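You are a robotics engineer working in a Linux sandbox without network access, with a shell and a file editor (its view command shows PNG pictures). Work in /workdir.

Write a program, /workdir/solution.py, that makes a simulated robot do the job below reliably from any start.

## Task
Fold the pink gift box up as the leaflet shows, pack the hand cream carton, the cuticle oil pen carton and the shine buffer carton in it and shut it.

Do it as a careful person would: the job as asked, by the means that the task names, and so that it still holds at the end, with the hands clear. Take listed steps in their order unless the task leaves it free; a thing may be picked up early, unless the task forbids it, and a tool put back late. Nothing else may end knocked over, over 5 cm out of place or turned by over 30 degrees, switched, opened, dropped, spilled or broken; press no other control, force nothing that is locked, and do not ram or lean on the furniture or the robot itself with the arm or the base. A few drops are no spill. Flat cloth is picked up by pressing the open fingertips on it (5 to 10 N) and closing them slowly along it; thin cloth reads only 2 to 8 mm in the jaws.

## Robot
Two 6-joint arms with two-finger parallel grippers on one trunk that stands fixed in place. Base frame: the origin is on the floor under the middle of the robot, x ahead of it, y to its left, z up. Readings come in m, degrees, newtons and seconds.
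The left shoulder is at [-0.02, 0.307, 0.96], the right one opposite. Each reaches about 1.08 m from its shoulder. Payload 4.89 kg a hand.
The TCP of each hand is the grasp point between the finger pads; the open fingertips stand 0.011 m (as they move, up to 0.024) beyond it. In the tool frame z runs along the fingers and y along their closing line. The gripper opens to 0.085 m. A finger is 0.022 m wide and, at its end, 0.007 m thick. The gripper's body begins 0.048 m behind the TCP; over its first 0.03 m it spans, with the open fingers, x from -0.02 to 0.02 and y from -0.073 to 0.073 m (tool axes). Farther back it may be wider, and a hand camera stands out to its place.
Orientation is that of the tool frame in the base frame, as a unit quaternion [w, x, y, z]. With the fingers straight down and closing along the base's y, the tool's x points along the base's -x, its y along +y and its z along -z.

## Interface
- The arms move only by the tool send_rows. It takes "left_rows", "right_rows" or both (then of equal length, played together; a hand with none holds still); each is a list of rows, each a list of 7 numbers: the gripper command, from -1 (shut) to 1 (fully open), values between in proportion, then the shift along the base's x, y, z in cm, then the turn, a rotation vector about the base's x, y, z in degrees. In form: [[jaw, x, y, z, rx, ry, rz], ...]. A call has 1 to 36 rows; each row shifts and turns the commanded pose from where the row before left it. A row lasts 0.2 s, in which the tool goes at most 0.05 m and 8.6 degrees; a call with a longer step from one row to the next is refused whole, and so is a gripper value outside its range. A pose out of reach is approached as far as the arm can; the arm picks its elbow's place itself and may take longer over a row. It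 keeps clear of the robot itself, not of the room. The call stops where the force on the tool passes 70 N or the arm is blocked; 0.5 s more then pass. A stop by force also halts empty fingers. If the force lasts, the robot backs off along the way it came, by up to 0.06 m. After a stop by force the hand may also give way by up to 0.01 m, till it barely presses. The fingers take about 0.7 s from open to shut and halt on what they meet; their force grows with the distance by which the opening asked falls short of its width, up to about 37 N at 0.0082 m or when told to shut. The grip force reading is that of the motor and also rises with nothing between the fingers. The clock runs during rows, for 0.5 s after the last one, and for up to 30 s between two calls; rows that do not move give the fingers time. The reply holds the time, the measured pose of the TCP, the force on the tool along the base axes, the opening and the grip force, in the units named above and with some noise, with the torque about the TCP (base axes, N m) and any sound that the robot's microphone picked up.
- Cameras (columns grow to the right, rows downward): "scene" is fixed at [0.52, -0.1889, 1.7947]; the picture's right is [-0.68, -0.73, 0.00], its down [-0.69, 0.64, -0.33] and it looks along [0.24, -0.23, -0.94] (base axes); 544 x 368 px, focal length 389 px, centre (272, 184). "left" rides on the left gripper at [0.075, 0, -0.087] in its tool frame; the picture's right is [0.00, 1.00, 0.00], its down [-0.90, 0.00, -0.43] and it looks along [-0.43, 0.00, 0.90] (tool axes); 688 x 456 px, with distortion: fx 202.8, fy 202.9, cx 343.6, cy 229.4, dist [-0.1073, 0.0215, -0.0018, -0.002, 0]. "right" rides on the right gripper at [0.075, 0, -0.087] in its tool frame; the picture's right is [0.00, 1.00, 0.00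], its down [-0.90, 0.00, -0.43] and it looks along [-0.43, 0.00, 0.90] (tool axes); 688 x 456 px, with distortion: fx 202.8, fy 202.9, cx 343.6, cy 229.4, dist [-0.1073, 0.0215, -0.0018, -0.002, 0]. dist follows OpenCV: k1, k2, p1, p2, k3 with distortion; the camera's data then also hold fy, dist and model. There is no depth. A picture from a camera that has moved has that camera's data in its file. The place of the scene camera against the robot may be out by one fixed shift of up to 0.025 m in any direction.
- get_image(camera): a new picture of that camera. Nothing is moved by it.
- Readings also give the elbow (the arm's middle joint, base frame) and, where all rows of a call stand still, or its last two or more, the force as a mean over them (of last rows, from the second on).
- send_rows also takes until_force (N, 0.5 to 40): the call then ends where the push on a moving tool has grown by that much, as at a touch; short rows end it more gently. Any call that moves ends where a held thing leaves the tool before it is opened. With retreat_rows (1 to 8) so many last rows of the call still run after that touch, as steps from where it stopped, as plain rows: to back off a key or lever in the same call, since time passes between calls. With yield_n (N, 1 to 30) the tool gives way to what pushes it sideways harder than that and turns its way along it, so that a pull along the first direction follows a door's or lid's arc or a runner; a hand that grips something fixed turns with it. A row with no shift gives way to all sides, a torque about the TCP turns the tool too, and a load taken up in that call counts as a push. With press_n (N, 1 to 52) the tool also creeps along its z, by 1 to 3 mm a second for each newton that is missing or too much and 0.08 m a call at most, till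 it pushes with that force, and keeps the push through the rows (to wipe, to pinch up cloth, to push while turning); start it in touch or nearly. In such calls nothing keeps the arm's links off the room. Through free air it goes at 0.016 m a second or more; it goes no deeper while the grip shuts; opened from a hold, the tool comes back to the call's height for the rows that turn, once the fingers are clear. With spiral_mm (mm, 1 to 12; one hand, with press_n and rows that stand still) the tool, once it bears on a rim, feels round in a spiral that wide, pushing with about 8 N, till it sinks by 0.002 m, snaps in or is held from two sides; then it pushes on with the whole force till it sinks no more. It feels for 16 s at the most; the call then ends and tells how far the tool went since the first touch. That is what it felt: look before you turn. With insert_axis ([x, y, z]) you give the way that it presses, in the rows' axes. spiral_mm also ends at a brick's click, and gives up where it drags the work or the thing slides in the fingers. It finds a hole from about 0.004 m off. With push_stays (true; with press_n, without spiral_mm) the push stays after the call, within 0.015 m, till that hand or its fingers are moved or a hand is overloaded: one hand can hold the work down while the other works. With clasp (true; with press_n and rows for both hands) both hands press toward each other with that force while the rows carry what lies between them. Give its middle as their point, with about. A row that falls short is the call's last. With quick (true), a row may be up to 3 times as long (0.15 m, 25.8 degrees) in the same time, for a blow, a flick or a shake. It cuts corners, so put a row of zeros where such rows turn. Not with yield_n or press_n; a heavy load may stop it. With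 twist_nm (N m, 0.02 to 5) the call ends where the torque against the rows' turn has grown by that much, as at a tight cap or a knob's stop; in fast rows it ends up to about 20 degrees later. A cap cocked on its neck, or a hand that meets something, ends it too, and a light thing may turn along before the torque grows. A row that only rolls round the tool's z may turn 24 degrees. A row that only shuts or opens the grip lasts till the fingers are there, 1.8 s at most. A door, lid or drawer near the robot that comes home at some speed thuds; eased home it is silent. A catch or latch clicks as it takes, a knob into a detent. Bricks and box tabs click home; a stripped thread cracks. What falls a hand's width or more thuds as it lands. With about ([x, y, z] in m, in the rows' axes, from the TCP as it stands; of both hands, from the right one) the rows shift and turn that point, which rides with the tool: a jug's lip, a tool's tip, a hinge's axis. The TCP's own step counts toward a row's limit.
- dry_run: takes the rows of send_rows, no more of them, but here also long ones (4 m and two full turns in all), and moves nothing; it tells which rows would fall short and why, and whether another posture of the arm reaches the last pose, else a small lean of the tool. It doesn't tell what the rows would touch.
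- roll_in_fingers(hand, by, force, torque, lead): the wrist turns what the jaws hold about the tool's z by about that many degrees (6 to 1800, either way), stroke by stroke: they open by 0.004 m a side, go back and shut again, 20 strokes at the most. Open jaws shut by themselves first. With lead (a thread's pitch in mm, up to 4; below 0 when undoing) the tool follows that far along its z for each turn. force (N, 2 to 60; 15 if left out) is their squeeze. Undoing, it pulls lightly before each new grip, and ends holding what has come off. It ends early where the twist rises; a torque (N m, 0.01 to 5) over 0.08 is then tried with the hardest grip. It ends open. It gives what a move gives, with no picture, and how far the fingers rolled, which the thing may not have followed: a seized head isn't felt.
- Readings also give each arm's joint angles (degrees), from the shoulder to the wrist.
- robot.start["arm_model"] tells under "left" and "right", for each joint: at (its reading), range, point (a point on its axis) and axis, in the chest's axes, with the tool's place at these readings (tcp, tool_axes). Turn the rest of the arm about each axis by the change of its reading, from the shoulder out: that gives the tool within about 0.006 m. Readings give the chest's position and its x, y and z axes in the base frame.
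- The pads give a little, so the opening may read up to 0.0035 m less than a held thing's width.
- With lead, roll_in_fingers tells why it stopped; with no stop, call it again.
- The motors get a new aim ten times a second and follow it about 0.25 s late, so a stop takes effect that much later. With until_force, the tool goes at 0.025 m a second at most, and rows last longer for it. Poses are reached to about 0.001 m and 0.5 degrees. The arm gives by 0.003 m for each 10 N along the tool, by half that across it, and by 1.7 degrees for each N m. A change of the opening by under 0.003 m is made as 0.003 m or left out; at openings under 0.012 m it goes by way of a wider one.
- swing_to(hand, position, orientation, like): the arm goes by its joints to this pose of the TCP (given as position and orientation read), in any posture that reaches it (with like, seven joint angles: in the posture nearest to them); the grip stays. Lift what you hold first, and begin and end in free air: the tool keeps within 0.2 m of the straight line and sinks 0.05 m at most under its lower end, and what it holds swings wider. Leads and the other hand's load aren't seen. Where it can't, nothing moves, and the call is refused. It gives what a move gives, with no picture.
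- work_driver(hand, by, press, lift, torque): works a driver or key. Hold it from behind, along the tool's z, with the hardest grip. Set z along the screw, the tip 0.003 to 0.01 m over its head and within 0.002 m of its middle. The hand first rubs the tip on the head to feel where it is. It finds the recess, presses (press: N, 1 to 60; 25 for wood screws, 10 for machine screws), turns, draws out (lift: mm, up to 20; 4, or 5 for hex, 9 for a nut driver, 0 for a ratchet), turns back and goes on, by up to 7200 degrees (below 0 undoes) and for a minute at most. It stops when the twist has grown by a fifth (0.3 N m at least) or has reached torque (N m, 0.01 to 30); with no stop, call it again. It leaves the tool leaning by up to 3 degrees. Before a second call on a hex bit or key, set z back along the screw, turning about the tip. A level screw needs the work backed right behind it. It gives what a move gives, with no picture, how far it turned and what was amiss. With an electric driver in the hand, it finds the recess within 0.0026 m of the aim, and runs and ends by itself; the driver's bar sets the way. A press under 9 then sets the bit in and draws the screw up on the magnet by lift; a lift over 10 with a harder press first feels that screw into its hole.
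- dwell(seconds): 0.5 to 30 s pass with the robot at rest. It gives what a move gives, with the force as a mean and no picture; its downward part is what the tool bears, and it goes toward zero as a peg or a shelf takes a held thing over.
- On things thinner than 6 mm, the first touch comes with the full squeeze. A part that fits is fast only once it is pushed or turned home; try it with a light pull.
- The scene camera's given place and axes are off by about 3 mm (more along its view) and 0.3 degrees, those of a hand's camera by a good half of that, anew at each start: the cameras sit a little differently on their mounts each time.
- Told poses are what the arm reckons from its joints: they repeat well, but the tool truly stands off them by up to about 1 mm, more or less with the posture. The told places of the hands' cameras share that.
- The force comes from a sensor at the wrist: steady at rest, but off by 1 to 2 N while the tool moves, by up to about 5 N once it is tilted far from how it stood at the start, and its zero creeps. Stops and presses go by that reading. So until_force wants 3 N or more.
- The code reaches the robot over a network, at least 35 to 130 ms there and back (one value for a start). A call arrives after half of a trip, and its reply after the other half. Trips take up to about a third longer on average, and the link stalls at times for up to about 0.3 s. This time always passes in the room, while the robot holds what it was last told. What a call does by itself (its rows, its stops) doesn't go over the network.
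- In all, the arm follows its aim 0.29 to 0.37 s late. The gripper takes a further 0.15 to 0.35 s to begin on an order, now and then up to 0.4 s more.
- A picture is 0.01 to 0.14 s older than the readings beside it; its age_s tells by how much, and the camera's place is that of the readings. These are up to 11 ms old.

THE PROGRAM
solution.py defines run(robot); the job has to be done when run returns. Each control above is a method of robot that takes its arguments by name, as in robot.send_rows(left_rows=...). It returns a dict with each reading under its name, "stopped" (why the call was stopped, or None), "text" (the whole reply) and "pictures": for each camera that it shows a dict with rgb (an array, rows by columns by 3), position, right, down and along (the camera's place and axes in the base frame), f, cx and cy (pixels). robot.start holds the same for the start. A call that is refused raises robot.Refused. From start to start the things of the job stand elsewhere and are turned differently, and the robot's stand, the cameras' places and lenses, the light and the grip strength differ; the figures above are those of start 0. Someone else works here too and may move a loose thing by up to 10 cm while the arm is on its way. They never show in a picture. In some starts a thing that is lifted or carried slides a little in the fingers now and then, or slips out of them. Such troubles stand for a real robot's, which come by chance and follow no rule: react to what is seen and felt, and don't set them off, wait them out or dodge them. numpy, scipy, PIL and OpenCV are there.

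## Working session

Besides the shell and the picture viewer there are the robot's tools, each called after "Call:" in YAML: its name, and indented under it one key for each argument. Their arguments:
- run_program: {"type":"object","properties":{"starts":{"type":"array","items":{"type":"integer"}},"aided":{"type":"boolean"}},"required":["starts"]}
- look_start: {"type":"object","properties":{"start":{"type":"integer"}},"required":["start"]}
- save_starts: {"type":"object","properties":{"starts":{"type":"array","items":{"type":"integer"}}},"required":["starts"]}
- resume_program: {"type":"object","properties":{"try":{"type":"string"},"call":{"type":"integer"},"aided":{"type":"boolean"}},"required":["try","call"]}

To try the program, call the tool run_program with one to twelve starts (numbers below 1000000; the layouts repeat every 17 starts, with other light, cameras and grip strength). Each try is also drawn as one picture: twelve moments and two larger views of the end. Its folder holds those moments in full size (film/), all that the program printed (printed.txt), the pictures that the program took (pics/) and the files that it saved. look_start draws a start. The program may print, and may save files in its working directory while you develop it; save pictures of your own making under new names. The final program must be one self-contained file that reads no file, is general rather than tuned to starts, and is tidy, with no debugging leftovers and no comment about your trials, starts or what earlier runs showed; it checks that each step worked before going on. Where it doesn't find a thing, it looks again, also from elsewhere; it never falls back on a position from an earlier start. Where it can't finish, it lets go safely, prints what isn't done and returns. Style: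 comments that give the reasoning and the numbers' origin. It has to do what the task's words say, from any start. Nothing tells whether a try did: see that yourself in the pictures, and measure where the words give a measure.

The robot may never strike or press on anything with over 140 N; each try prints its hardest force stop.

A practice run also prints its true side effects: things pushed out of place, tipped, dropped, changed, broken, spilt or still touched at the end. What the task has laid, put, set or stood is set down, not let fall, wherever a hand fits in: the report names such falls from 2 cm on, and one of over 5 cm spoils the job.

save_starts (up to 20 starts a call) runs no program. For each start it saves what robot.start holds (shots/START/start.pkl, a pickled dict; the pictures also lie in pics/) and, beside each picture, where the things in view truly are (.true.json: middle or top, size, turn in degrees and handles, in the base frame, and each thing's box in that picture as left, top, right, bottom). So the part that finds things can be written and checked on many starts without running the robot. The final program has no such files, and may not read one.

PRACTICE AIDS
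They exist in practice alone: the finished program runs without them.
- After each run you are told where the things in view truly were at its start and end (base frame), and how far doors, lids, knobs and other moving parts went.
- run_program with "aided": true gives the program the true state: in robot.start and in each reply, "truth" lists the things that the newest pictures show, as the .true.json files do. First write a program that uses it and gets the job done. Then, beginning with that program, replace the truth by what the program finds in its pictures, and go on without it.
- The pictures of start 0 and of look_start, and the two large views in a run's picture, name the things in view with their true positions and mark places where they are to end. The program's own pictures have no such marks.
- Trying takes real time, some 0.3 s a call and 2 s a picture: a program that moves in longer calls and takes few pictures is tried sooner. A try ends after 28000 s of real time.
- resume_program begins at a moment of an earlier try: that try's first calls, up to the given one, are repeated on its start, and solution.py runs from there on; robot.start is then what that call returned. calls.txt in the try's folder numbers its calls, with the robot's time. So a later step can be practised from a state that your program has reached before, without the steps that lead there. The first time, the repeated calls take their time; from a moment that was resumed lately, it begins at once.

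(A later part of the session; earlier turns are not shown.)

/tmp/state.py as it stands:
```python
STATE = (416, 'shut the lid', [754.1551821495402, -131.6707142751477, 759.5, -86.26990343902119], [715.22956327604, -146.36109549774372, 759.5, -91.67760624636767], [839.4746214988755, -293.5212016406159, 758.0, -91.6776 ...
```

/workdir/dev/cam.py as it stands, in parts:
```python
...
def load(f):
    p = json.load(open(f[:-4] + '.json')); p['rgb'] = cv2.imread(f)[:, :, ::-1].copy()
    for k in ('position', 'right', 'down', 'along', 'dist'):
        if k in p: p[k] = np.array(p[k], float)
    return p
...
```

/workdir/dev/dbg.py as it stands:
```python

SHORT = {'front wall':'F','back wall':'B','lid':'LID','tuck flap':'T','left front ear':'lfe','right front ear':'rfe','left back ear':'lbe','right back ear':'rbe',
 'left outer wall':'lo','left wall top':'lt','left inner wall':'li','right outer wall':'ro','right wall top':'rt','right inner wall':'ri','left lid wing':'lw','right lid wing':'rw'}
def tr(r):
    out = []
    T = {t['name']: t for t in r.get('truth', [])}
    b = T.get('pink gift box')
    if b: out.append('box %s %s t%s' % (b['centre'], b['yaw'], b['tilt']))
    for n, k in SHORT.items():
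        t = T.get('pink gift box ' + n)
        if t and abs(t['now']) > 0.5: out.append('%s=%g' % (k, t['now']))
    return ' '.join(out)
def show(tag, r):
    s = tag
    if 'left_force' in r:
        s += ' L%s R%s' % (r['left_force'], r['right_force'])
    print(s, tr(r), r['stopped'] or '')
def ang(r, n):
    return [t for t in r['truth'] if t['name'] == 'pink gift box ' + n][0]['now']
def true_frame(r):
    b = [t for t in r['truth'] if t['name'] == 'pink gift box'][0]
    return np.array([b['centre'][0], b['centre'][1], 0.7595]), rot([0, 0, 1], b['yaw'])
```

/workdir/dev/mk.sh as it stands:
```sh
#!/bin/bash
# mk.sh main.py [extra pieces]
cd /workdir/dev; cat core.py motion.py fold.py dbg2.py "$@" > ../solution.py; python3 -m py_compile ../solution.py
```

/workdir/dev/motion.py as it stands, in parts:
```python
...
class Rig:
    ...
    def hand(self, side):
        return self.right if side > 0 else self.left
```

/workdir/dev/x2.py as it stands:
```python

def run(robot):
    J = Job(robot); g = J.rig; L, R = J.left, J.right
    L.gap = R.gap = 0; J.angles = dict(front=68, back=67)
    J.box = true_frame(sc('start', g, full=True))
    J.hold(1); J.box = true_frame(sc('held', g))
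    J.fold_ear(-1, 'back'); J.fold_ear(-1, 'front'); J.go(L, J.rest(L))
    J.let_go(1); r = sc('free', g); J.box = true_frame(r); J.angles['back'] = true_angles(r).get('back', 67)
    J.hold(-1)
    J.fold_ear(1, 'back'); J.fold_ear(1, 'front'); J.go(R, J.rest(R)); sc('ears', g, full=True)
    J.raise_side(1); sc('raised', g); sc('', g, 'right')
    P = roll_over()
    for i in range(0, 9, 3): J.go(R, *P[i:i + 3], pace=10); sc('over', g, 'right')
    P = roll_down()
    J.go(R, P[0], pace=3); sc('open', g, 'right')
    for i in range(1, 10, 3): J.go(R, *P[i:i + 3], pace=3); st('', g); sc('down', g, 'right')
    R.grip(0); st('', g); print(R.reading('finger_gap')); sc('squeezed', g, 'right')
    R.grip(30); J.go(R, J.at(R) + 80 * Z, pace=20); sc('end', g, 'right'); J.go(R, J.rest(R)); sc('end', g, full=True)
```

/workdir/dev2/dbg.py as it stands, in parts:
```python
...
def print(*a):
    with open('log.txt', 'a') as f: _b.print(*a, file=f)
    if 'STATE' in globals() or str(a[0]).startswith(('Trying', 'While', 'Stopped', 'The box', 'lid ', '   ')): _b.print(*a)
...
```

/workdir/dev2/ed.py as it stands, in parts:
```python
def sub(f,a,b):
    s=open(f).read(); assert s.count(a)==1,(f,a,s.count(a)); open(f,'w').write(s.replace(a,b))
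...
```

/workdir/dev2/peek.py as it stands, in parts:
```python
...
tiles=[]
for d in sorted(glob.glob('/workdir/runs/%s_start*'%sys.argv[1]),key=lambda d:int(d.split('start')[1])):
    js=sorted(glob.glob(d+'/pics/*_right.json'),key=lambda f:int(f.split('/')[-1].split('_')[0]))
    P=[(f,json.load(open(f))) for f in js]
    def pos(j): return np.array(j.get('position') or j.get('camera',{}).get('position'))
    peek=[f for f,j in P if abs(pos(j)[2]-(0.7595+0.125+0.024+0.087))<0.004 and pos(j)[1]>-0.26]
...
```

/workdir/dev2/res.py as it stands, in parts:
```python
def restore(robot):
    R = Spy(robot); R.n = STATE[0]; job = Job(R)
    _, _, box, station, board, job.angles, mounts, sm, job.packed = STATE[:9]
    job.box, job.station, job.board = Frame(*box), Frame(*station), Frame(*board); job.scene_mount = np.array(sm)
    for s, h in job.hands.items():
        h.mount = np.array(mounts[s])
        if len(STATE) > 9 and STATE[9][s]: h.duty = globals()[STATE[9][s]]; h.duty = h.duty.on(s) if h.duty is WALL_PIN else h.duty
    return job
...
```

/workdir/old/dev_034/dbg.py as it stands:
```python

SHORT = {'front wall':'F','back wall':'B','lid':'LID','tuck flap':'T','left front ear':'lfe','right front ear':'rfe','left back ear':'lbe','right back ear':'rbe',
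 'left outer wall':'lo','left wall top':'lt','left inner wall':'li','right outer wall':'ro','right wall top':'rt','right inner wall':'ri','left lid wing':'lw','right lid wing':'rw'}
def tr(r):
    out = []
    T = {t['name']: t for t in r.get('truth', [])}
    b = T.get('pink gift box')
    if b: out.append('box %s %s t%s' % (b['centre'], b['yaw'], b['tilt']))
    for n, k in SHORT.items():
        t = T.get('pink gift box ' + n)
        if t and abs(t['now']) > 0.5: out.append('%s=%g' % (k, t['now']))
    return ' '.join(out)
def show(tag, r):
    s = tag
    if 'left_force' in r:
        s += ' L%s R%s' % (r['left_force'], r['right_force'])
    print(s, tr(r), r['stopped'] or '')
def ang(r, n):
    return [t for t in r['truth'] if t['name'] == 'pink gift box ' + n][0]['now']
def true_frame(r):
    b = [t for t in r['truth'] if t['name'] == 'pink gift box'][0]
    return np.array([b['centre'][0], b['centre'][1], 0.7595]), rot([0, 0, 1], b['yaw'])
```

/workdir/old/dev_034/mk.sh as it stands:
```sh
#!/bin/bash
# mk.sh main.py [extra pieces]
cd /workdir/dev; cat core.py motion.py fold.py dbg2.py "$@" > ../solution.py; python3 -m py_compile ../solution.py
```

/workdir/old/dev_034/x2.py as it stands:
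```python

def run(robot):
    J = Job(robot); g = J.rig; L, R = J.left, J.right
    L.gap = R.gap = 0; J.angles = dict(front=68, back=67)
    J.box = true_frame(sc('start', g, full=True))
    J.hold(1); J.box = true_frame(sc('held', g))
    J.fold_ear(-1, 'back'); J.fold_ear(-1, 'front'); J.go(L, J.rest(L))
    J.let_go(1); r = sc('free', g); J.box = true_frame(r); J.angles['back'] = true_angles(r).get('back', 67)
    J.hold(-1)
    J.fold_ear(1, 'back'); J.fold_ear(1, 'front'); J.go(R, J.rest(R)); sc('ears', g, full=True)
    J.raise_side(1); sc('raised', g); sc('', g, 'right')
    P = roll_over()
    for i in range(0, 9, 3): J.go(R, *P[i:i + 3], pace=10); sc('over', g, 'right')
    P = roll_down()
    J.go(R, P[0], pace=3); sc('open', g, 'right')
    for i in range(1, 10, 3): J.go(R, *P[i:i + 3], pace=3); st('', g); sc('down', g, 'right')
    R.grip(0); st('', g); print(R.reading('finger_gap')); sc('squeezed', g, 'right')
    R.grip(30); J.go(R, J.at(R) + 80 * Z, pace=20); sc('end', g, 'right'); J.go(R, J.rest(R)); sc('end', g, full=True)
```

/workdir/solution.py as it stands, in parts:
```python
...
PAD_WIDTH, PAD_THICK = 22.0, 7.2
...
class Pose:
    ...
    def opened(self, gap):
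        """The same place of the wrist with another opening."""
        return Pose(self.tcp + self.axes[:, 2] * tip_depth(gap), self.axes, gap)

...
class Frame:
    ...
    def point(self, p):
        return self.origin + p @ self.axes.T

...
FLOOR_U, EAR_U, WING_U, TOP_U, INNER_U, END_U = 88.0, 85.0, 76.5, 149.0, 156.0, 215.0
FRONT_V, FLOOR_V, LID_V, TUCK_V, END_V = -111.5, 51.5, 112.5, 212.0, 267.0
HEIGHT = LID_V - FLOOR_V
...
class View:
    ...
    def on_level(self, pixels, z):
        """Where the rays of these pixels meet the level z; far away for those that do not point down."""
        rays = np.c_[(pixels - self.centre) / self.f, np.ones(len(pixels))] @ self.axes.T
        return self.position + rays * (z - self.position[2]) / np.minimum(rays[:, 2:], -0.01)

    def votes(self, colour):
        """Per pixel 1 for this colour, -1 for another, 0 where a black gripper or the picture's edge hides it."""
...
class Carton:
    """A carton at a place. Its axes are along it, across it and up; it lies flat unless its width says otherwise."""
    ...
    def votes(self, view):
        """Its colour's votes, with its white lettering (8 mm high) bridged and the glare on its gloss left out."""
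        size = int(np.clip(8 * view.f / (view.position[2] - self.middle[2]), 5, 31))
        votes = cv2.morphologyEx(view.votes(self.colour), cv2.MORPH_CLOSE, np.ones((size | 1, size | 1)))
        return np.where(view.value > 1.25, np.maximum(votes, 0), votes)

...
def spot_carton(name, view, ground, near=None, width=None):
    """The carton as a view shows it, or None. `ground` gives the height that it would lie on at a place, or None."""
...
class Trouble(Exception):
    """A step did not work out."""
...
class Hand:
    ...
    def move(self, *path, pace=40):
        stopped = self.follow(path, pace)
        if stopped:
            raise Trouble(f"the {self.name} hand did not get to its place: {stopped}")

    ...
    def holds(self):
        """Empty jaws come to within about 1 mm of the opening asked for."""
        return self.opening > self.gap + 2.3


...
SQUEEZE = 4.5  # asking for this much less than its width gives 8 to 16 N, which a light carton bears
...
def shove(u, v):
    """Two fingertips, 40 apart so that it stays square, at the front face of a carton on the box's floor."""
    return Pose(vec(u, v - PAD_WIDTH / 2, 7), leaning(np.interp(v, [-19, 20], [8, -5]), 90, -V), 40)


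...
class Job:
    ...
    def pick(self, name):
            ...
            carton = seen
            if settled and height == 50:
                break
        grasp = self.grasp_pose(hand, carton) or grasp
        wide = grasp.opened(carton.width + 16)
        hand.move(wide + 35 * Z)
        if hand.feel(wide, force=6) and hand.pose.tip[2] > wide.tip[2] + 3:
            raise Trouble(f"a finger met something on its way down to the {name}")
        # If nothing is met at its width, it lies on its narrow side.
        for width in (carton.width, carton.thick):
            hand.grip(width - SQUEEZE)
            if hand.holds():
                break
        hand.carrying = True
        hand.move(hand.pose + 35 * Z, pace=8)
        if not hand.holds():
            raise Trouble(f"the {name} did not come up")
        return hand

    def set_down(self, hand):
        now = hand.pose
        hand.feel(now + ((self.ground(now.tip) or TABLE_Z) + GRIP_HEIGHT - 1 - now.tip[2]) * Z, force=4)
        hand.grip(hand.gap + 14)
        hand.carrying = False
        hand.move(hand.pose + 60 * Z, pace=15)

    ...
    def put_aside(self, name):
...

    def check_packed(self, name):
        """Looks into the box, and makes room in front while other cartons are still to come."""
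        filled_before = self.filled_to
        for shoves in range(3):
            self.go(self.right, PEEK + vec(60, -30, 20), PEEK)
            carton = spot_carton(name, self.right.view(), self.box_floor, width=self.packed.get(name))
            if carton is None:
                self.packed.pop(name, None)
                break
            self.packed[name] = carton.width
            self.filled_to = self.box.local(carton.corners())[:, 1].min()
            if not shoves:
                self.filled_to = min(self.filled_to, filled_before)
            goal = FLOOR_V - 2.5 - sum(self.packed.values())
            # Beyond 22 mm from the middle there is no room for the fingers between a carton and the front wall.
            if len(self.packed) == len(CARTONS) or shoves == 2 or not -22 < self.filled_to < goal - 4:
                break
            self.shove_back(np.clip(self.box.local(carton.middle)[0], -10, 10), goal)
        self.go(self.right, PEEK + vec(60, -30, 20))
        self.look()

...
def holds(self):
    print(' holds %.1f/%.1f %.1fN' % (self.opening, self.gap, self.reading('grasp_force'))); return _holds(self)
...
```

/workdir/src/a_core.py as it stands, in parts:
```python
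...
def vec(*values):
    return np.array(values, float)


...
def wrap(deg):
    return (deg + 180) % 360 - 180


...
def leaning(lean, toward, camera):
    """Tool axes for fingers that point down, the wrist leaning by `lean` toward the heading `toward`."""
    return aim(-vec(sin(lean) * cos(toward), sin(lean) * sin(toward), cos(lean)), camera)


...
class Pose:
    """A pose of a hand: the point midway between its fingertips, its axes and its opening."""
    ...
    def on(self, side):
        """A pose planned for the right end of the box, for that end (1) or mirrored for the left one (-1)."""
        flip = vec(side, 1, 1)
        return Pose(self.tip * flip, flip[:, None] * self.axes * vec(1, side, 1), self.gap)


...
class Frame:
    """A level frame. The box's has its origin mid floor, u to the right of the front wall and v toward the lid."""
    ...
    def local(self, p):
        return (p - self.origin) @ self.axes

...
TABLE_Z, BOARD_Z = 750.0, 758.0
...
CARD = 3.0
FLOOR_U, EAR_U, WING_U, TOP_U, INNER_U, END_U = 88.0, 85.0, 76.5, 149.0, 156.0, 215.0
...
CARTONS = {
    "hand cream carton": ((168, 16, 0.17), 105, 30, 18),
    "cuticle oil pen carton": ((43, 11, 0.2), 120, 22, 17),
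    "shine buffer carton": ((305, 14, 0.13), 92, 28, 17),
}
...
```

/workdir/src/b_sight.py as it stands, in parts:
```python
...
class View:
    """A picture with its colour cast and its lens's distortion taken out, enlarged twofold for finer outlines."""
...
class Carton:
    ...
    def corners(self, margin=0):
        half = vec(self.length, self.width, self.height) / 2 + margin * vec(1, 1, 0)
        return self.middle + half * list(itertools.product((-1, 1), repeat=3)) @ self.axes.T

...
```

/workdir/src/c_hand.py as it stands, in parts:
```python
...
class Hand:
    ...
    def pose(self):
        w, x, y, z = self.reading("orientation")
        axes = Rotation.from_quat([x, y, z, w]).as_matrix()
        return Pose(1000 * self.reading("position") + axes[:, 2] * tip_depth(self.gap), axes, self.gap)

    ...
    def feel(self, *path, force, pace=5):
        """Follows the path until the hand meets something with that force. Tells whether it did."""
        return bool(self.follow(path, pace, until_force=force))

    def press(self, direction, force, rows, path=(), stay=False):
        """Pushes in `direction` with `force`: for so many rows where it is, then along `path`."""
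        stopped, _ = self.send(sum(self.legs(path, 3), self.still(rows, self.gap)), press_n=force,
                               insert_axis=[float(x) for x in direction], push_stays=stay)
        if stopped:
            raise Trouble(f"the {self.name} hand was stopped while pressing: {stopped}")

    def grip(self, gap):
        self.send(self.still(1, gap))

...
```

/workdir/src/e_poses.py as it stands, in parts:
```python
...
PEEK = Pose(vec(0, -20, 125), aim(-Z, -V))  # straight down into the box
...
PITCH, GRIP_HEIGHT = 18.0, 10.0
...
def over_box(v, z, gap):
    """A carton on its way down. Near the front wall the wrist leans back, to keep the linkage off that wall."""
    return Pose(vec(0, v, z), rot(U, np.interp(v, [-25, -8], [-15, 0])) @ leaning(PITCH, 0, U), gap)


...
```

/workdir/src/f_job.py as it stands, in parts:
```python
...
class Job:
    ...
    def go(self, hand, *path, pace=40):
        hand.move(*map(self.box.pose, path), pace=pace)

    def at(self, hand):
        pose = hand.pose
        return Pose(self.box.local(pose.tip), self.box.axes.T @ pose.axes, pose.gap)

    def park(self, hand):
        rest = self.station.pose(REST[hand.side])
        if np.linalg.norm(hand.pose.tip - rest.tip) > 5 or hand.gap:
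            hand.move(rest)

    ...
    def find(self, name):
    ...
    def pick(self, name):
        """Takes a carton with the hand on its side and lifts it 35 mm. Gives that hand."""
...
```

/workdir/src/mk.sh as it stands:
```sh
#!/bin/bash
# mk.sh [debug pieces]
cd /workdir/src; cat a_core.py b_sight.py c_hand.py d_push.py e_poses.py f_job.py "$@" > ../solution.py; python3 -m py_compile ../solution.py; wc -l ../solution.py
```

View /tmp/a.png

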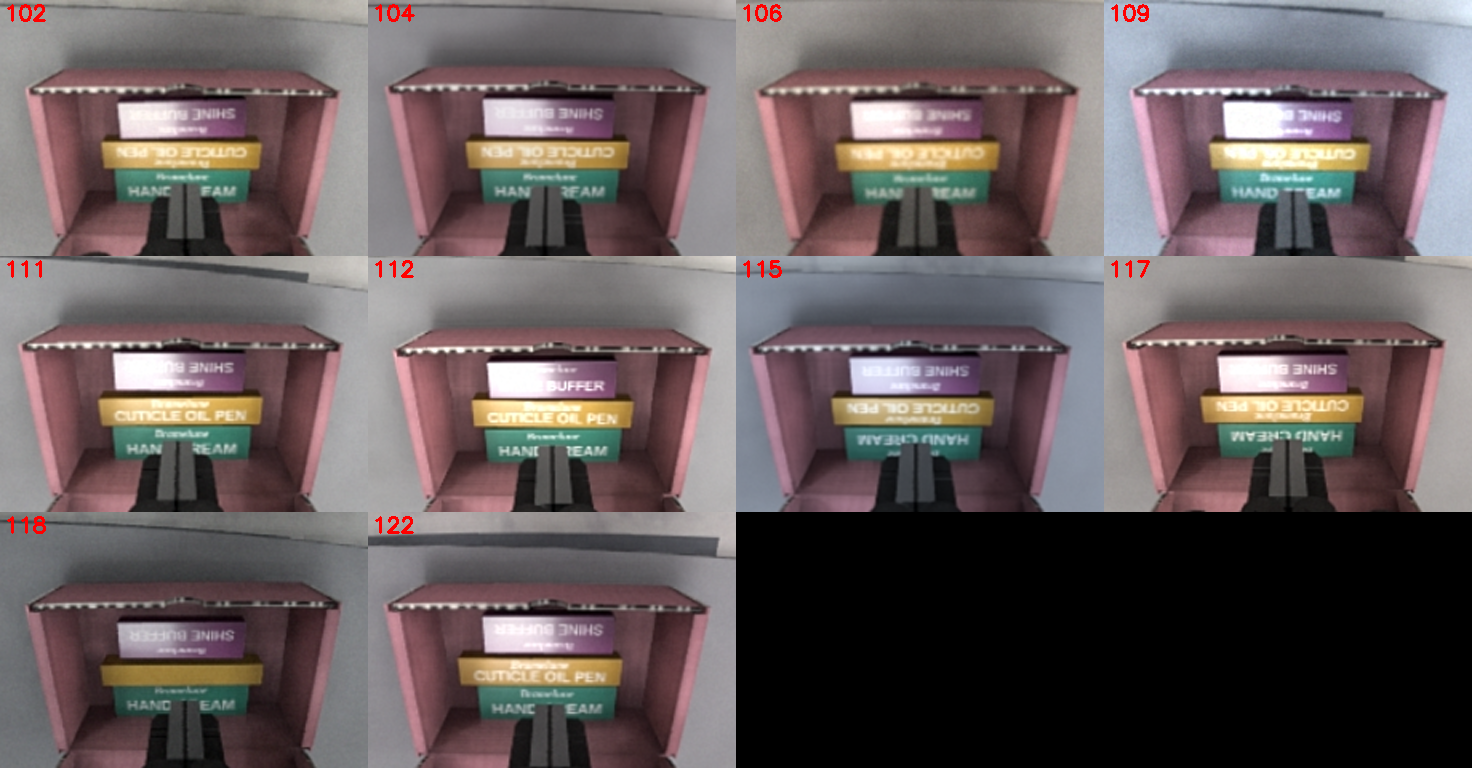

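```bash
cd /workdir && cat dev2/res.py dev2/mkres.sh dev2/ed.py; cut -c1-60 runs/052_start122/states.txt | tail -8; tail -32 runs/052_start122/log.txt
```

```text
def restore(robot):
    R = Spy(robot); R.n = STATE[0]; job = Job(R)
    _, _, box, station, board, job.angles, mounts, sm, job.packed = STATE[:9]
    job.box, job.station, job.board = Frame(*box), Frame(*station), Frame(*board); job.scene_mount = np.array(sm)
    for s, h in job.hands.items():
        h.mount = np.array(mounts[s])
        if len(STATE) > 9 and STATE[9][s]: h.duty = globals()[STATE[9][s]]; h.duty = h.duty.on(s) if h.duty is WALL_PIN else h.duty
    return job
def show(job, hand, tag=''):
    b = job.robot.T.get('pink gift box')
    print(tag, hand.name[0], job.at(hand).tip, 'F', job.box.axes.T @ hand.reading('force'), 'gap %.1f' % (1000 * hand.reading('finger_gap')), b and (b['centre'], b['yaw'], b['tilt']), hand.reply.get('stopped') or '')
def finish(job, stages):
    try:
        for s in stages: getattr(job, s)()
        print('done')
    except Trouble as t:
        job.free_hands(); print('Stopped', t)
def ang(job, *keys):
    job.robot.get_image(camera='scene'); T = job.robot.T; b = T['pink gift box']
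    return ' '.join('%s %.0f' % (k, T['pink gift box ' + n]['now']) for n, k in SHORT.items() if k in keys and 'pink gift box ' + n in T) + ' box %s %s' % (b['centre'], b['yaw'])
#!/bin/bash
# mkres.sh RUN CALL piece
cd /workdir; (echo -n "STATE = "; grep "^($2," runs/$1*/states.txt | tail -1) > /tmp/state.py; src/mk.sh ../dev2/dbg.py /tmp/state.py ../dev2/res.py $3
def sub(f,a,b):
    s=open(f).read(); assert s.count(a)==1,(f,a,s.count(a)); open(f,'w').write(s.replace(a,b))
A,B,C,D,E,F=['/workdir/src/%s.py'%n for n in 'a_core b_sight c_hand d_push e_poses f_job'.split()]
(236, 'fold the left wing', [720.2233838007867, -136.8871488
(249, 'fold the right wing', [721.3548017529158, -137.621165
(261, 'fold the tuck flap', [721.5448045039119, -137.8105128
(292, 'pack the hand cream carton', [721.5323907271633, -137
(323, 'pack the cuticle oil pen carton', [721.4734996459913,
(348, 'pack the shine buffer carton', [721.6400301565651, -1
(358, 'lower the lid', [721.729557248176, -138.6906780966028
(371, 'shut the lid', [722.6690177552947, -138.4097416724556
  heard click #215
 tabs gap 18.8 z 28 -> gap 9.5 z 26 True
lock the right wall #221 t538 (719,-141,-90.4) B 88 LID 2 rfe 88 ro 87 rt 77 ri 75
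. #226 t549 (720,-139,-90.3)
fold the left wing #236 t583 (720,-137,-90.3) F 92 lw 113
fold the right wing #249 t626 (721,-138,-90.5) LID -0 rw 78
fold the tuck flap #261 t657 (722,-138,-90.0) LID -28 T 56
found hand  [-430.   18.] 0.90
 holds 29.1/25.5 11.8N
 holds 29.1/25.5 12.0N
 inhand hand  [-0.2  0.5  0. ] 0.95
 holds 29.1/25.5 11.8N
put hand  {'hand ': 30.1}
pack the hand cream carton #292 t713 (722,-138,-90.0)
found cutic [534.  49.] 0.94
 holds 21.6/17.5 14.8N
 holds 21.6/17.5 14.4N
 inhand cutic [-0.2 -0.5  0. ] 0.67
 holds 21.6/17.5 14.7N
put cutic {'hand ': 30.0, 'cutic': 22.6}
pack the cuticle oil pen carton #323 t764 (721,-138,-90.0) F 90
found shine [387. -18.] 0.99
 holds 27.7/23.5 12.4N
 holds 27.7/23.5 12.1N
 inhand shine [-0.   2.6  0. ] 0.46
 holds 27.7/23.5 12.5N
put shine {'hand ': 30.0, 'cutic': 22.0, 'shine': 28.7}
pack the shine buffer carton #348 t802 (722,-138,-90.1)
lower the lid #358 t838 (722,-139,-90.5) B 91 LID 39
shut the lid #371 t871 (723,-138,-90.5) LID 94 T 89
lid 88.9
The box is folded, packed and shut.
```

```bash
cd /workdir && cat > /tmp/x1.py <<'E'
def where(job, name):
    job.robot.get_image(camera='right'); T = job.robot.T
    if name in T: print('  ', name[:5], job.box.local(1000 * np.array(T[name]['centre'])), 'yaw %.0f' % wrap(T[name]['yaw'] - job.box.yaw), 'tilt', T[name].get('tilt'))
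def drop(job, name, u):
    job.find(name); hand = job.pick(name)
    job.go(hand, Pose(vec(hand.side * 240, -20, 45), leaning(PITCH, 270, -V), hand.gap), pace=25)
    job.go(hand, (over_box(0, 90, hand.gap) + vec(190, -35, 0)).on(hand.side), (over_box(0, 90, hand.gap) + vec(u, -20 - 15 * u / 190, 0)).on(hand.side), pace=25)
    hand.grip(hand.gap + 12); hand.carrying = False
    job.go(hand, job.at(hand) + 40 * Z)
    if hand is job.left: job.park(hand)
    job.go(job.right, PEEK + vec(60, -30, 20), PEEK); where(job, name)
def run(robot):
    job = restore(robot); names = list(CARTONS); h = job.right
    drop(job, names[0], 50)
    c = job.box.local(1000 * np.array(job.robot.T[names[0]]['centre']))
    if c[2] < 25:
        p = Pose(vec(c[0], c[1], 22), leaning(8, 90, -V), 40)
        job.go(h, p + 60 * Z); h.feel(job.box.pose(p - 6 * Z), force=3); show(job, h, 'touch')
        h.press(-Z, 4, 3, [h.pose - job.box.axes @ (c[0] * U)]); show(job, h, 'dragged')
        job.go(h, job.at(h) + 60 * Z, PEEK); where(job, names[0])
    drop(job, names[1], 105)
    drop(job, names[2], 72)
E
dev2/mkres.sh 052_start122 261 /tmp/x1.py
```

```text
1613 ../solution.py
```

Call:
resume_program:
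  try: "052_start122"
  call: 261
  aided: true

```text
start 122: the program ran to its end; ended at 744 s after 51 calls; force stops 0; side effects: hand cream carton was let fall 3 cm into its place; picture: runs/053_start122/film.png
truly, at the start (base frame, m): pink gift box middle [0.762, -0.229, 0.759], turned -106.0 degrees; hand cream carton middle [0.828, 0.108, 0.767], turned 171.0 degrees; pink gift box inside top [0.766, -0.23, 0.761], turned -106.0 degrees; cuticle oil pen carton middle [0.751, -0.678, 0.765], turned -97.0 degrees; shine buffer carton middle [0.69, -0.533, 0.766], turned 168.0 degrees; pink gift box left front ear middle [0.715, -0.103, 0.759], turned to -0.0 degrees (shut 90.0, open 0.0); pink gift box right front ear middle [0.654, -0.31, 0.759], turned to -0.0 degrees (shut 90.0, open 0.0); pink gift box front wall middle [0.684, -0.206, 0.759], turned to 0.0 degrees (shut 90.0, open 0.0); pink gift box left inner wall middle [0.815, -0.051, 0.759], turned to -0.0 degrees (shut 90.0, open 0.0); pink gift box right inner wall middle [0.71, -0.407, 0.759], turned to -0.0 degrees (shut 90.0, open 0.0); pink gift box left wall top middle [0.805, -0.083, 0.759], turned to -0.0 degrees (shut 90.0, open 0.0); pink gift box left outer wall middle [0.796, -0.115, 0.759], turned to 0.0 degrees (shut 90.0, open 0.0); pink gift box right wall top middle [0.719, -0.376, 0.759], turned to -0.0 degrees (shut 90.0, open 0.0); pink gift box right outer wall middle [0.728, -0.343, 0.759], turned to 0.0 degrees (shut 90.0, open 0.0)
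truly, at the end (base frame, m): pink gift box middle [0.721, -0.139, 0.759], turned -90.0 degrees; hand cream carton middle [0.702, -0.091, 0.803], turned 90.0 degrees; pink gift box inside top [0.725, -0.139, 0.761], turned -90.0 degrees; cuticle oil pen carton middle [0.698, -0.201, 0.812], turned 90.0 degrees; shine buffer carton middle [0.693, -0.172, 0.804], turned -90.0 degrees; pink gift box lid middle [0.797, -0.139, 0.864], turned to -29.9 degrees (shut 90.0, open 0.0); pink gift box left lid wing middle [0.778, -0.065, 0.875], turned to 97.7 degrees (shut 90.0, open 0.0); pink gift box tuck flap middle [0.809, -0.139, 0.932], turned to 54.5 degrees (shut 90.0, open 0.0); pink gift box right lid wing middle [0.777, -0.213, 0.875], turned to 97.1 degrees (shut 90.0, open 0.0); pink gift box front wall middle [0.67, -0.138, 0.79], turned to 90.1 degrees (shut 90.0, open 0.0); pink gift box left wall top middle [0.722, -0.054, 0.821], turned to 85.1 degrees (shut 90.0, open 0.0); pink gift box right wall top middle [0.721, -0.224, 0.821], turned to 82.0 degrees (shut 90.0, open 0.0); pink gift box back wall middle [0.773, -0.139, 0.79], turned to 90.7 degrees (shut 90.0, open 0.0); pink gift box left inner wall middle [0.722, -0.057, 0.791], turned to 94.2 degrees (shut 90.0, open 0.0); pink gift box right inner wall middle [0.721, -0.22, 0.792], turned to 97.2 degrees (shut 90.0, open 0.0); pink gift box left outer wall middle [0.722, -0.05, 0.79], turned to 89.6 degrees (shut 90.0, open 0.0)
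truly, parts that move: pink gift box left front ear turns from 90 (shut) to 0 (open) degrees: -0 at the start, -21.3 to 90 on the way, 89.4 at the end; pink gift box right front ear turns from 90 (shut) to 0 (open) degrees: -0 at the start, -21.3 to 90 on the way, 89.5 at the end; pink gift box front wall turns from 90 (shut) to 0 (open) degrees: 0 at the start, -2.8 to 145.7 on the way, 90.1 at the end; pink gift box left inner wall turns from 90 (shut) to 0 (open) degrees: -0 at the start, -0 to 109.2 on the way, 94.2 at the end; pink gift box right inner wall turns from 90 (shut) to 0 (open) degrees: -0 at the start, -0 to 100.1 on the way, 97.2 at the end; pink gift box left wall top turns from 90 (shut) to 0 (open) degrees: -0 at the start, -0.3 to 86.1 on the way, 85.1 at the end; pink gift box left outer wall turns from 90 (shut) to 0 (open) degrees: 0 at the start, 0 to 90.4 on the way, 89.6 at the end; pink gift box right wall top turns from 90 (shut) to 0 (open) degrees: -0 at the start, -0 to 83.7 on the way, 82 at the end
found hand  [-429.   18.] 0.90 err [-3. -0.]
 holds 29.1/25.5 11.5N
 holds 29.1/25.5 11.5N
   hand  [-46.8 -20.5  43.5] yaw 180 tilt 42
found cutic [523.  45.] 0.92 err [-1.  8.]
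 holds 21.6/17.5 14.5N
 holds 21.6/17.5 14.9N
   cutic [115.2 -27.6  47.5] yaw 180 tilt 46
found shine [378. -21.] 0.92 err [-2.  9.]
 holds 27.7/23.5 12.2N
 holds 27.7/23.5 12.0N
   shine [ 34.2 -28.6  44.5] yaw -0 tilt 50
```

```bash
cd /workdir && ls runs/053_start122/pics/*.png | xargs -n1 basename | tr '\n' ' '; cat > dev2/pk2.py <<'E'
"""pk2.py RUN_startS : all looks into the box -> /tmp/a.png"""
import sys,glob,json,cv2,numpy as np
d='/workdir/runs/'+sys.argv[1]
js=sorted(glob.glob(d+'/pics/*_right.json'),key=lambda f:int(f.split('/')[-1].split('_')[0]))
tiles=[]
for f in js:
    p=json.load(open(f))['position']
    if abs(p[2]-0.9955)<0.004 and p[1]>-0.26:
        a=cv2.imread(f[:-4]+'png')[110:300,170:520].copy(); cv2.putText(a,f.split('/')[-1][:3],(4,20),0,0.7,(0,0,255),2); tiles.append(a)
while len(tiles)%3: tiles.append(0*tiles[0])
cv2.imwrite('/tmp/a.png',np.vstack([np.hstack(tiles[i:i+3]) for i in range(0,len(tiles),3)]))
E
python3 dev2/pk2.py 053_start122
```

```text
309_left.png 310_scene.png 313_left.png 315_left.png 326_right.png 327_scene.png 331_right.png 333_right.png 343_right.png 344_scene.png 348_right.png 350_right.png 360_right.png 
```

View /tmp/a.png

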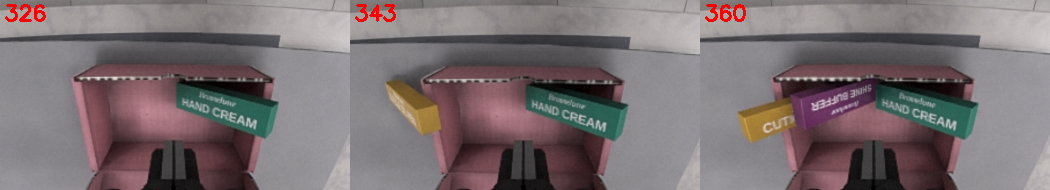

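```bash
cd /workdir && grep -h "filled" runs/048_*/log.txt | awk '{$1=$1};1' | cut -c1-70 | paste - - - ; cp -r src /tmp/src_052; python3 - <<'E'
import sys; sys.path.insert(0,'dev2')
from ed import *
sub(F,'''    def check_packed(self, name):
        """Looks into the box, and makes room in front while other cartons are still to come."""
        filled_before = self.filled_to
        for shoves in range(3):
            self.go(self.right, PEEK + vec(60, -30, 20), PEEK)
            carton = spot_carton(name, self.right.view(), self.box_floor, width=self.packed.get(name))
            if carton is None:
''','''    def peek(self):
        self.go(self.right, PEEK + vec(60, -30, 20), PEEK)
        return self.right.view()

    def take_off_wall(self, name):
        """A carton that slips out over a side wall leans on it at about 45 degrees. It is laid flat beside the box."""
        hand, view = self.right, self.peek()
        rim = self.box.point((HEIGHT + 15) * Z)
        pixels = np.argwhere(Carton(name, rim, np.eye(3)).votes(view) > 0)[:, ::-1]
        u, v, _ = self.box.local(view.on_level(pixels, rim[2])).T
        near = (abs(v) < FLOOR_V) & (abs(u) < 2 * FLOOR_U)
        over = near & (abs(abs(u) - EAR_U) < 10)
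        if over.sum() < 300:  # about 50 square mm
            return
        side, outside = np.sign(np.median(u[over])), np.sign(np.median(abs(u[near])) - EAR_U)
        # It is taken just above the rim, where no wall is in the fingers' way, and levelled by turning the wrist.
        tips = vec(side * (EAR_U + 7 * outside), np.median(v[over]), HEIGHT + 6)
        grasp = Pose(tips, leaning(20 * side * outside, 0, U), CARTONS[name][2] + 16)
        self.go(hand, grasp + 70 * Z)
        hand.feel(self.box.pose(grasp), force=5)
        self.close_on(hand, self.cartons[name])
        aside = Pose(vec(260, -10, 130), leaning(-22 * side * outside, 0, U), hand.gap)
        self.go(hand, self.at(hand) + 75 * Z, aside, aside - 90 * Z, pace=15)
        self.set_down(hand)

    def centre(self, carton):
        """Drags a carton in the box to the middle. The pads cling to its top more than it does to the card."""
        u, v, _ = self.box.local(carton.middle)
        hand, top = self.right, shove(np.clip(u, -30, 30), np.clip(v, -28, 20) + PAD_WIDTH / 2).opened(20) + 5 * Z
        self.go(hand, top + 70 * Z)
        if hand.feel(self.box.pose(top), force=3):
            hand.press(-Z, 4, 3, [hand.pose - u * self.box.axes @ U])
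        self.go(hand, self.at(hand) + 70 * Z, pace=12)

    def check_packed(self, name):
        """Looks into the box, and makes room in front while other cartons are still to come."""
        filled_before = self.filled_to
        for shoves in range(3):
            carton = spot_carton(name, self.peek(), self.box_floor, width=self.packed.get(name))
            if carton is None:
''')
sub(F,'''        # If nothing is met at its width, it lies on its narrow side.
        for width in (carton.width, carton.thick):
            hand.grip(width - SQUEEZE)
            if hand.holds():
                break
        hand.carrying = True
        hand.move(hand.pose + 35 * Z, pace=8)
        if not hand.holds():
            raise Trouble(f"the {name} did not come up")
        return hand
''','''        self.close_on(hand, carton)
        hand.move(hand.pose + 35 * Z, pace=8)
        if not hand.holds():
            raise Trouble(f"the {name} did not come up")
        return hand

    def close_on(self, hand, carton):
        """If nothing is met at its width, it lies on its narrow side."""
        for width in (carton.width, carton.thick):
            hand.grip(width - SQUEEZE)
            if hand.holds():
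                break
        hand.carrying = True
''')
E
python3 - <<'E'
s=open('/tmp/x1.py').read()
s=s[:s.index('def run')]+'''
def run(robot):
    job = restore(robot); names = list(CARTONS); h = job.right
    for n, u in ((0, 45), (1, 115), (2, 70)):
        drop(job, names[n], u); job.take_off_wall(names[n]); where(job, names[n])
        job.park(h); job.find(names[n]); job.put_aside(names[n])
    for n, u in ((0, 25), (2, 38)):
        drop(job, names[n], u); job.take_off_wall(names[n])
        c = spot_carton(names[n], job.peek(), job.box_floor); print('seen', c and (job.box.local(c.middle), c.match))
        if c: job.centre(c); where(job, names[n]); job.check_packed(names[n])
'''
open('/tmp/x2.py','w').write(s)
E
dev2/mkres.sh 052_start122 261 /tmp/x2.py; cp /tmp/x2.py dev2/x_drop.py
```

```text
hand filled 19 [-0.4 34. 10.5] yaw 179 tilt 0	cutic filled -2 [1.2 9. 9.5] yaw -1 tilt 0	shine filled -35 [ 0.7 -19. 9.5] yaw 0 tilt 0
hand filled 21 [-1.8 34.1 10.5] yaw 0 tilt 0	cutic filled -1 [1.3 8. 9.5] yaw -179 tilt 0	shine filled -34 [ 1.3 -19.1 9.5] yaw -180 tilt 0
hand filled 21 [-0.2 35.1 10.5] yaw -180 tilt 0	cutic filled -1 [1.5 8.9 9.5] yaw 0 tilt 0	shine filled -35 [ 1.1 -17.1 9.5] yaw 179 tilt 0
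hand filled 22 [-0.9 35.2 10.5] yaw -180 tilt 0	cutic filled 0 [1.8 8.9 9.5] yaw -180 tilt 0	shine filled -45 [ 2.3 -31.3 15.5] yaw -1 tilt 90
hand filled 52 [-418.2 31.6 -0.5] yaw 87 tilt 0	hand filled 19 [ 0.2 34. 10.5] yaw 1 tilt 0	cutic filled -1 [-1.7 9.1 9.5] yaw 0 tilt 0
shine filled -35 [ 2.3 -19.1 9.5] yaw 0 tilt 0	hand filled 20 [-0.2 34. 10.5] yaw -180 tilt 0	cutic filled -1 [5.7 8.2 9.5] yaw -180 tilt 0
shine filled -35 [ 1.7 -20. 9.5] yaw 0 tilt 0	hand filled 52 [-422.1 28.1 -0.5] yaw -94 tilt 0	hand filled 20 [ 2.8 33.9 10.5] yaw -180 tilt 0
cutic filled -0 [0.5 9. 9.5] yaw -180 tilt 0	shine filled -35 [ 2.1 -18.1 9.5] yaw 179 tilt 0	hand filled 22 [-3.8 35.2 10.5] yaw -180 tilt 0
cutic filled -0 [-0.7 9. 9.5] yaw 0 tilt 0	shine filled -33 [ -0.6 -18. 9.5] yaw -1 tilt 0	hand filled 20 [-1.2 35.1 10.5] yaw -180 tilt 0
cutic filled 20 [442.9 42.9 6.5] yaw 61 tilt 0	cutic filled -2 [-0.5 9. 9.5] yaw -180 tilt 0	shine filled -36 [ -0. -20. 9.5] yaw -1 tilt 0
1648 ../solution.py
```

Call:
resume_program:
  try: "052_start122"
  call: 261
  aided: true

```text
start 122: the program ran to its end; ended at 976 s after 193 calls; force stops 0; side effects: gift cream was dropped, not set down; gift buffer was dropped, not set down; hand cream carton was let fall 6 cm into its place; shine buffer carton was let fall 6 cm into its place; picture: runs/054_start122/film.png
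truly, at the start (base frame, m): pink gift box middle [0.762, -0.229, 0.759], turned -106.0 degrees; hand cream carton middle [0.828, 0.108, 0.767], turned 171.0 degrees; pink gift box inside top [0.766, -0.23, 0.761], turned -106.0 degrees; cuticle oil pen carton middle [0.751, -0.678, 0.765], turned -97.0 degrees; shine buffer carton middle [0.69, -0.533, 0.766], turned 168.0 degrees; pink gift box left front ear middle [0.715, -0.103, 0.759], turned to -0.0 degrees (shut 90.0, open 0.0); pink gift box right front ear middle [0.654, -0.31, 0.759], turned to -0.0 degrees (shut 90.0, open 0.0); pink gift box front wall middle [0.684, -0.206, 0.759], turned to 0.0 degrees (shut 90.0, open 0.0); pink gift box left inner wall middle [0.815, -0.051, 0.759], turned to -0.0 degrees (shut 90.0, open 0.0); pink gift box right inner wall middle [0.71, -0.407, 0.759], turned to -0.0 degrees (shut 90.0, open 0.0); pink gift box left wall top middle [0.805, -0.083, 0.759], turned to -0.0 degrees (shut 90.0, open 0.0); pink gift box left outer wall middle [0.796, -0.115, 0.759], turned to 0.0 degrees (shut 90.0, open 0.0); pink gift box right wall top middle [0.719, -0.376, 0.759], turned to -0.0 degrees (shut 90.0, open 0.0); pink gift box right outer wall middle [0.728, -0.343, 0.759], turned to 0.0 degrees (shut 90.0, open 0.0)
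truly, at the end (base frame, m): pink gift box middle [0.721, -0.139, 0.759], turned -90.0 degrees; hand cream carton middle [0.7, -0.137, 0.77], turned -91.0 degrees; pink gift box inside top [0.725, -0.139, 0.761], turned -90.0 degrees; cuticle oil pen carton middle [0.722, -0.758, 0.758], turned 178.0 degrees; shine buffer carton middle [0.696, -0.136, 0.787], turned -91.0 degrees; pink gift box right lid wing middle [0.778, -0.215, 0.875], turned to 93.2 degrees (shut 90.0, open 0.0); pink gift box left lid wing middle [0.779, -0.065, 0.875], turned to 96.7 degrees (shut 90.0, open 0.0); pink gift box left wall top middle [0.722, -0.054, 0.821], turned to 85.1 degrees (shut 90.0, open 0.0); pink gift box tuck flap middle [0.811, -0.139, 0.932], turned to 54.3 degrees (shut 90.0, open 0.0); pink gift box right wall top middle [0.721, -0.224, 0.821], turned to 80.6 degrees (shut 90.0, open 0.0); pink gift box left front ear middle [0.693, -0.054, 0.789], turned to 89.4 degrees (shut 90.0, open 0.0); pink gift box left outer wall middle [0.722, -0.05, 0.79], turned to 89.6 degrees (shut 90.0, open 0.0); pink gift box left inner wall middle [0.722, -0.058, 0.791], turned to 94.2 degrees (shut 90.0, open 0.0); pink gift box right outer wall middle [0.721, -0.227, 0.79], turned to 89.6 degrees (shut 90.0, open 0.0); pink gift box left back ear middle [0.751, -0.054, 0.788], turned to 89.4 degrees (shut 90.0, open 0.0); pink gift box right inner wall middle [0.721, -0.22, 0.792], turned to 98.6 degrees (shut 90.0, open 0.0)
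truly, parts that move: pink gift box left front ear turns from 90 (shut) to 0 (open) degrees: -0 at the start, -0 to 89.4 on the way, 89.4 at the end; pink gift box right front ear turns from 90 (shut) to 0 (open) degrees: -0 at the start, -0 to -0 on the way, -0 at the end; pink gift box front wall turns from 90 (shut) to 0 (open) degrees: 0 at the start, 0 to 90.1 on the way, 90.1 at the end; pink gift box left inner wall turns from 90 (shut) to 0 (open) degrees: -0 at the start, -0 to 94.2 on the way, 94.2 at the end; pink gift box right inner wall turns from 90 (shut) to 0 (open) degrees: -0 at the start, -0 to 98.7 on the way, 98.6 at the end; pink gift box left wall top turns from 90 (shut) to 0 (open) degrees: -0 at the start, -0 to 85.1 on the way, 85.1 at the end; pink gift box left outer wall turns from 90 (shut) to 0 (open) degrees: 0 at the start, 0 to 89.6 on the way, 89.6 at the end; pink gift box right wall top turns from 90 (shut) to 0 (open) degrees: -0 at the start, -0 to 80.6 on the way, 80.6 at the end
found hand  [-430.   19.] 0.90 err [-2.  0.]
 holds 29.1/25.5 11.7N
 holds 29.1/25.5 11.7N
   hand  [-40.8 -24.5  41.5] yaw 180 tilt 39
 holds 29.7/25.5 12.6N
   hand  [303.2  -8.6   7.5] yaw -179 tilt 0
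found hand  [286.   1.] 0.97 err [-1.  8.]
 holds 29.1/25.5 12.4N
 holds 29.1/25.5 12.3N
  stop 8 (right hand): the force on the tool changed by a #301
found cutic [533.  49.] 0.94 err [ 2. -2.]
 holds 21.6/17.5 15.3N
 holds 21.6/17.5 15.0N
   cutic [123.2 -30.6  44.5] yaw 179 tilt 41
 holds 21.6/17.5 14.5N
   cutic [298.2 -10.6   6.5] yaw 180 tilt 0
found cutic [281.  -2.] 0.96 err [-2.  8.]
 holds 21.6/17.5 14.2N
 holds 21.6/17.5 15.0N
found shine [384. -18.] 0.99 err [ 1. -1.]
 holds 27.7/23.5 14.6N
 holds 27.7/23.5 14.7N
   shine [ 65.2 -25.6  46.5] yaw -0 tilt 65
 holds 27.7/23.5 15.1N
  stop 5 (right hand): the force on the tool changed by a #371
   shine [245.2  -9.6   6.5] yaw -0 tilt 0
found shine [228.  -2.] 0.98 err [-1.  8.]
 holds 27.7/23.5 12.0N
 holds 27.7/23.5 12.4N
found hand  [431.  18.] 0.99 err [-0.  0.]
 holds 29.1/25.5 12.3N
 holds 29.1/25.5 12.0N
   hand  [ 26.2 -21.6  10.5] yaw -1 tilt 0
seen (array([ 26.6, -21.6,  10.5]), 0.309058265925738)
  stop 15 (right hand): the force on the tool changed by  #413
   hand  [  0.2 -21.5  10.5] yaw -1 tilt 0
 #422 t926 (722,-138,-90.1) err(1,1,-0.1) F 90/90 B 89/90 LID -28/-30 T 56/54 lfe 90/89 rfe 88 lbe 90/89 rbe 94/90 lo 90/90 lt 87/85 li 85/94 ro 87/90 rt 77/81 ri 74/99 lw 113/97 rw 78/93
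    hand  filled -37 [ -1.  -21.   10.5] yaw -1 tilt 0
found shine [550. 100.] 0.95 err [1. 0.]
 holds 27.7/23.5 12.2N
 holds 27.7/23.5 11.6N
   shine [ 34.1 -25.7  27.5] yaw -1 tilt 0
seen (array([ 39. , -18.2,  10. ]), 0.411794811868261)
  stop 11 (right hand): the force on the tool changed by  #445
   shine [ -1.9 -25.8  27.5] yaw -1 tilt 0
. #454 t975 (722,-138,-90.0) err(1,1,0.0)
    shine filled -37 [ -3.  -25.   27.5] yaw -1 tilt 0
```

```bash
cd /workdir && python3 dev2/pk2.py 054_start122; src/mk.sh; cat > dev2/pm.py <<'E'
"""match scores of the cartons in all looks into the box"""
import sys,glob,json,cv2,numpy as np
sys.path.insert(0,'/workdir'); from solution import *
for d in sorted(sum([glob.glob('/workdir/runs/%s*'%a) for a in sys.argv[1:]],[])):
    S=[eval(l) for l in open(d+'/states.txt')]; S=[s for s in S if s[1].startswith('pack')] or S; s=S[-1]; box=Frame(*s[2])
    floor=lambda p: BOARD_Z+CARD if (abs(box.local(p)[:2])<vec(WING_U,FLOOR_V)).all() else None
    out=[]
    for f in sorted(glob.glob(d+'/pics/*_right.json'),key=lambda f:int(f.split('/')[-1].split('_')[0])):
        j=json.load(open(f)); p=j['position']
        if abs(p[2]-0.9955)<0.004 and p[1]>-0.26:
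            j['rgb']=cv2.imread(f[:-4]+'png')[...,::-1]; v=View(j,np.array(s[6][1]))
            cs=[spot_carton(n,v,floor) for n in CARTONS]
            out.append('/'.join('%d(%d)'%(100*c.match,abs(box.local(c.corners())[:,0]).max()) if c else '-' for c in cs))
    print(d.split('/')[-1],*out)
E
python3 dev2/pm.py 052 054
```

```text
1522 ../solution.py
052_start102 70(52)/-/- 79(53)/-/- 78(52)/83(60)/- 61(52)/90(61)/- 63(52)/81(61)/55(46)
052_start104 69(53)/-/- 84(54)/-/- 85(54)/-/- 84(54)/84(60)/- 64(54)/88(60)/- 66(53)/81(61)/54(46)
052_start106 71(54)/-/- 79(56)/-/- 79(56)/85(60)/- 61(55)/88(60)/- 63(55)/82(60)/53(46)
052_start109 64(52)/-/- 86(53)/-/- 87(53)/82(61)/- 67(52)/88(61)/- 70(53)/79(61)/50(46)
052_start111 72(54)/-/- 80(53)/-/- 84(53)/84(60)/- 60(53)/88(60)/- 64(53)/87(60)/51(47)
052_start112 74(53)/-/- 87(53)/-/- 87(53)/-/- 83(53)/85(60)/- 66(53)/89(60)/- 68(53)/80(60)/50(46)
052_start115 76(52)/-/- 85(54)/-/- 85(53)/86(61)/- 67(54)/89(61)/- 68(53)/82(62)/58(46)
052_start117 75(53)/-/- 83(53)/-/- 82(52)/88(62)/- 66(53)/89(62)/- 67(52)/79(62)/49(47)
052_start118 -/-/- -/-/- 79(54)/-/- 87(54)/-/- 89(53)/89(60)/- 62(53)/82(61)/- 64(53)/72(60)/58(47)
052_start122 68(52)/-/- 88(54)/-/- 88(53)/81(66)/- 68(53)/88(66)/- 69(53)/81(66)/48(46)
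054_start122 79(113)/-/- 79(113)/-/- -/-/- -/-/- -/-/- -/-/- 30(79)/-/- 30(79)/-/- 30(79)/-/- 40(52)/-/- 34(54)/-/41(83) 34(53)/-/41(84) 32(54)/-/41(85) -/-/61(52)
```

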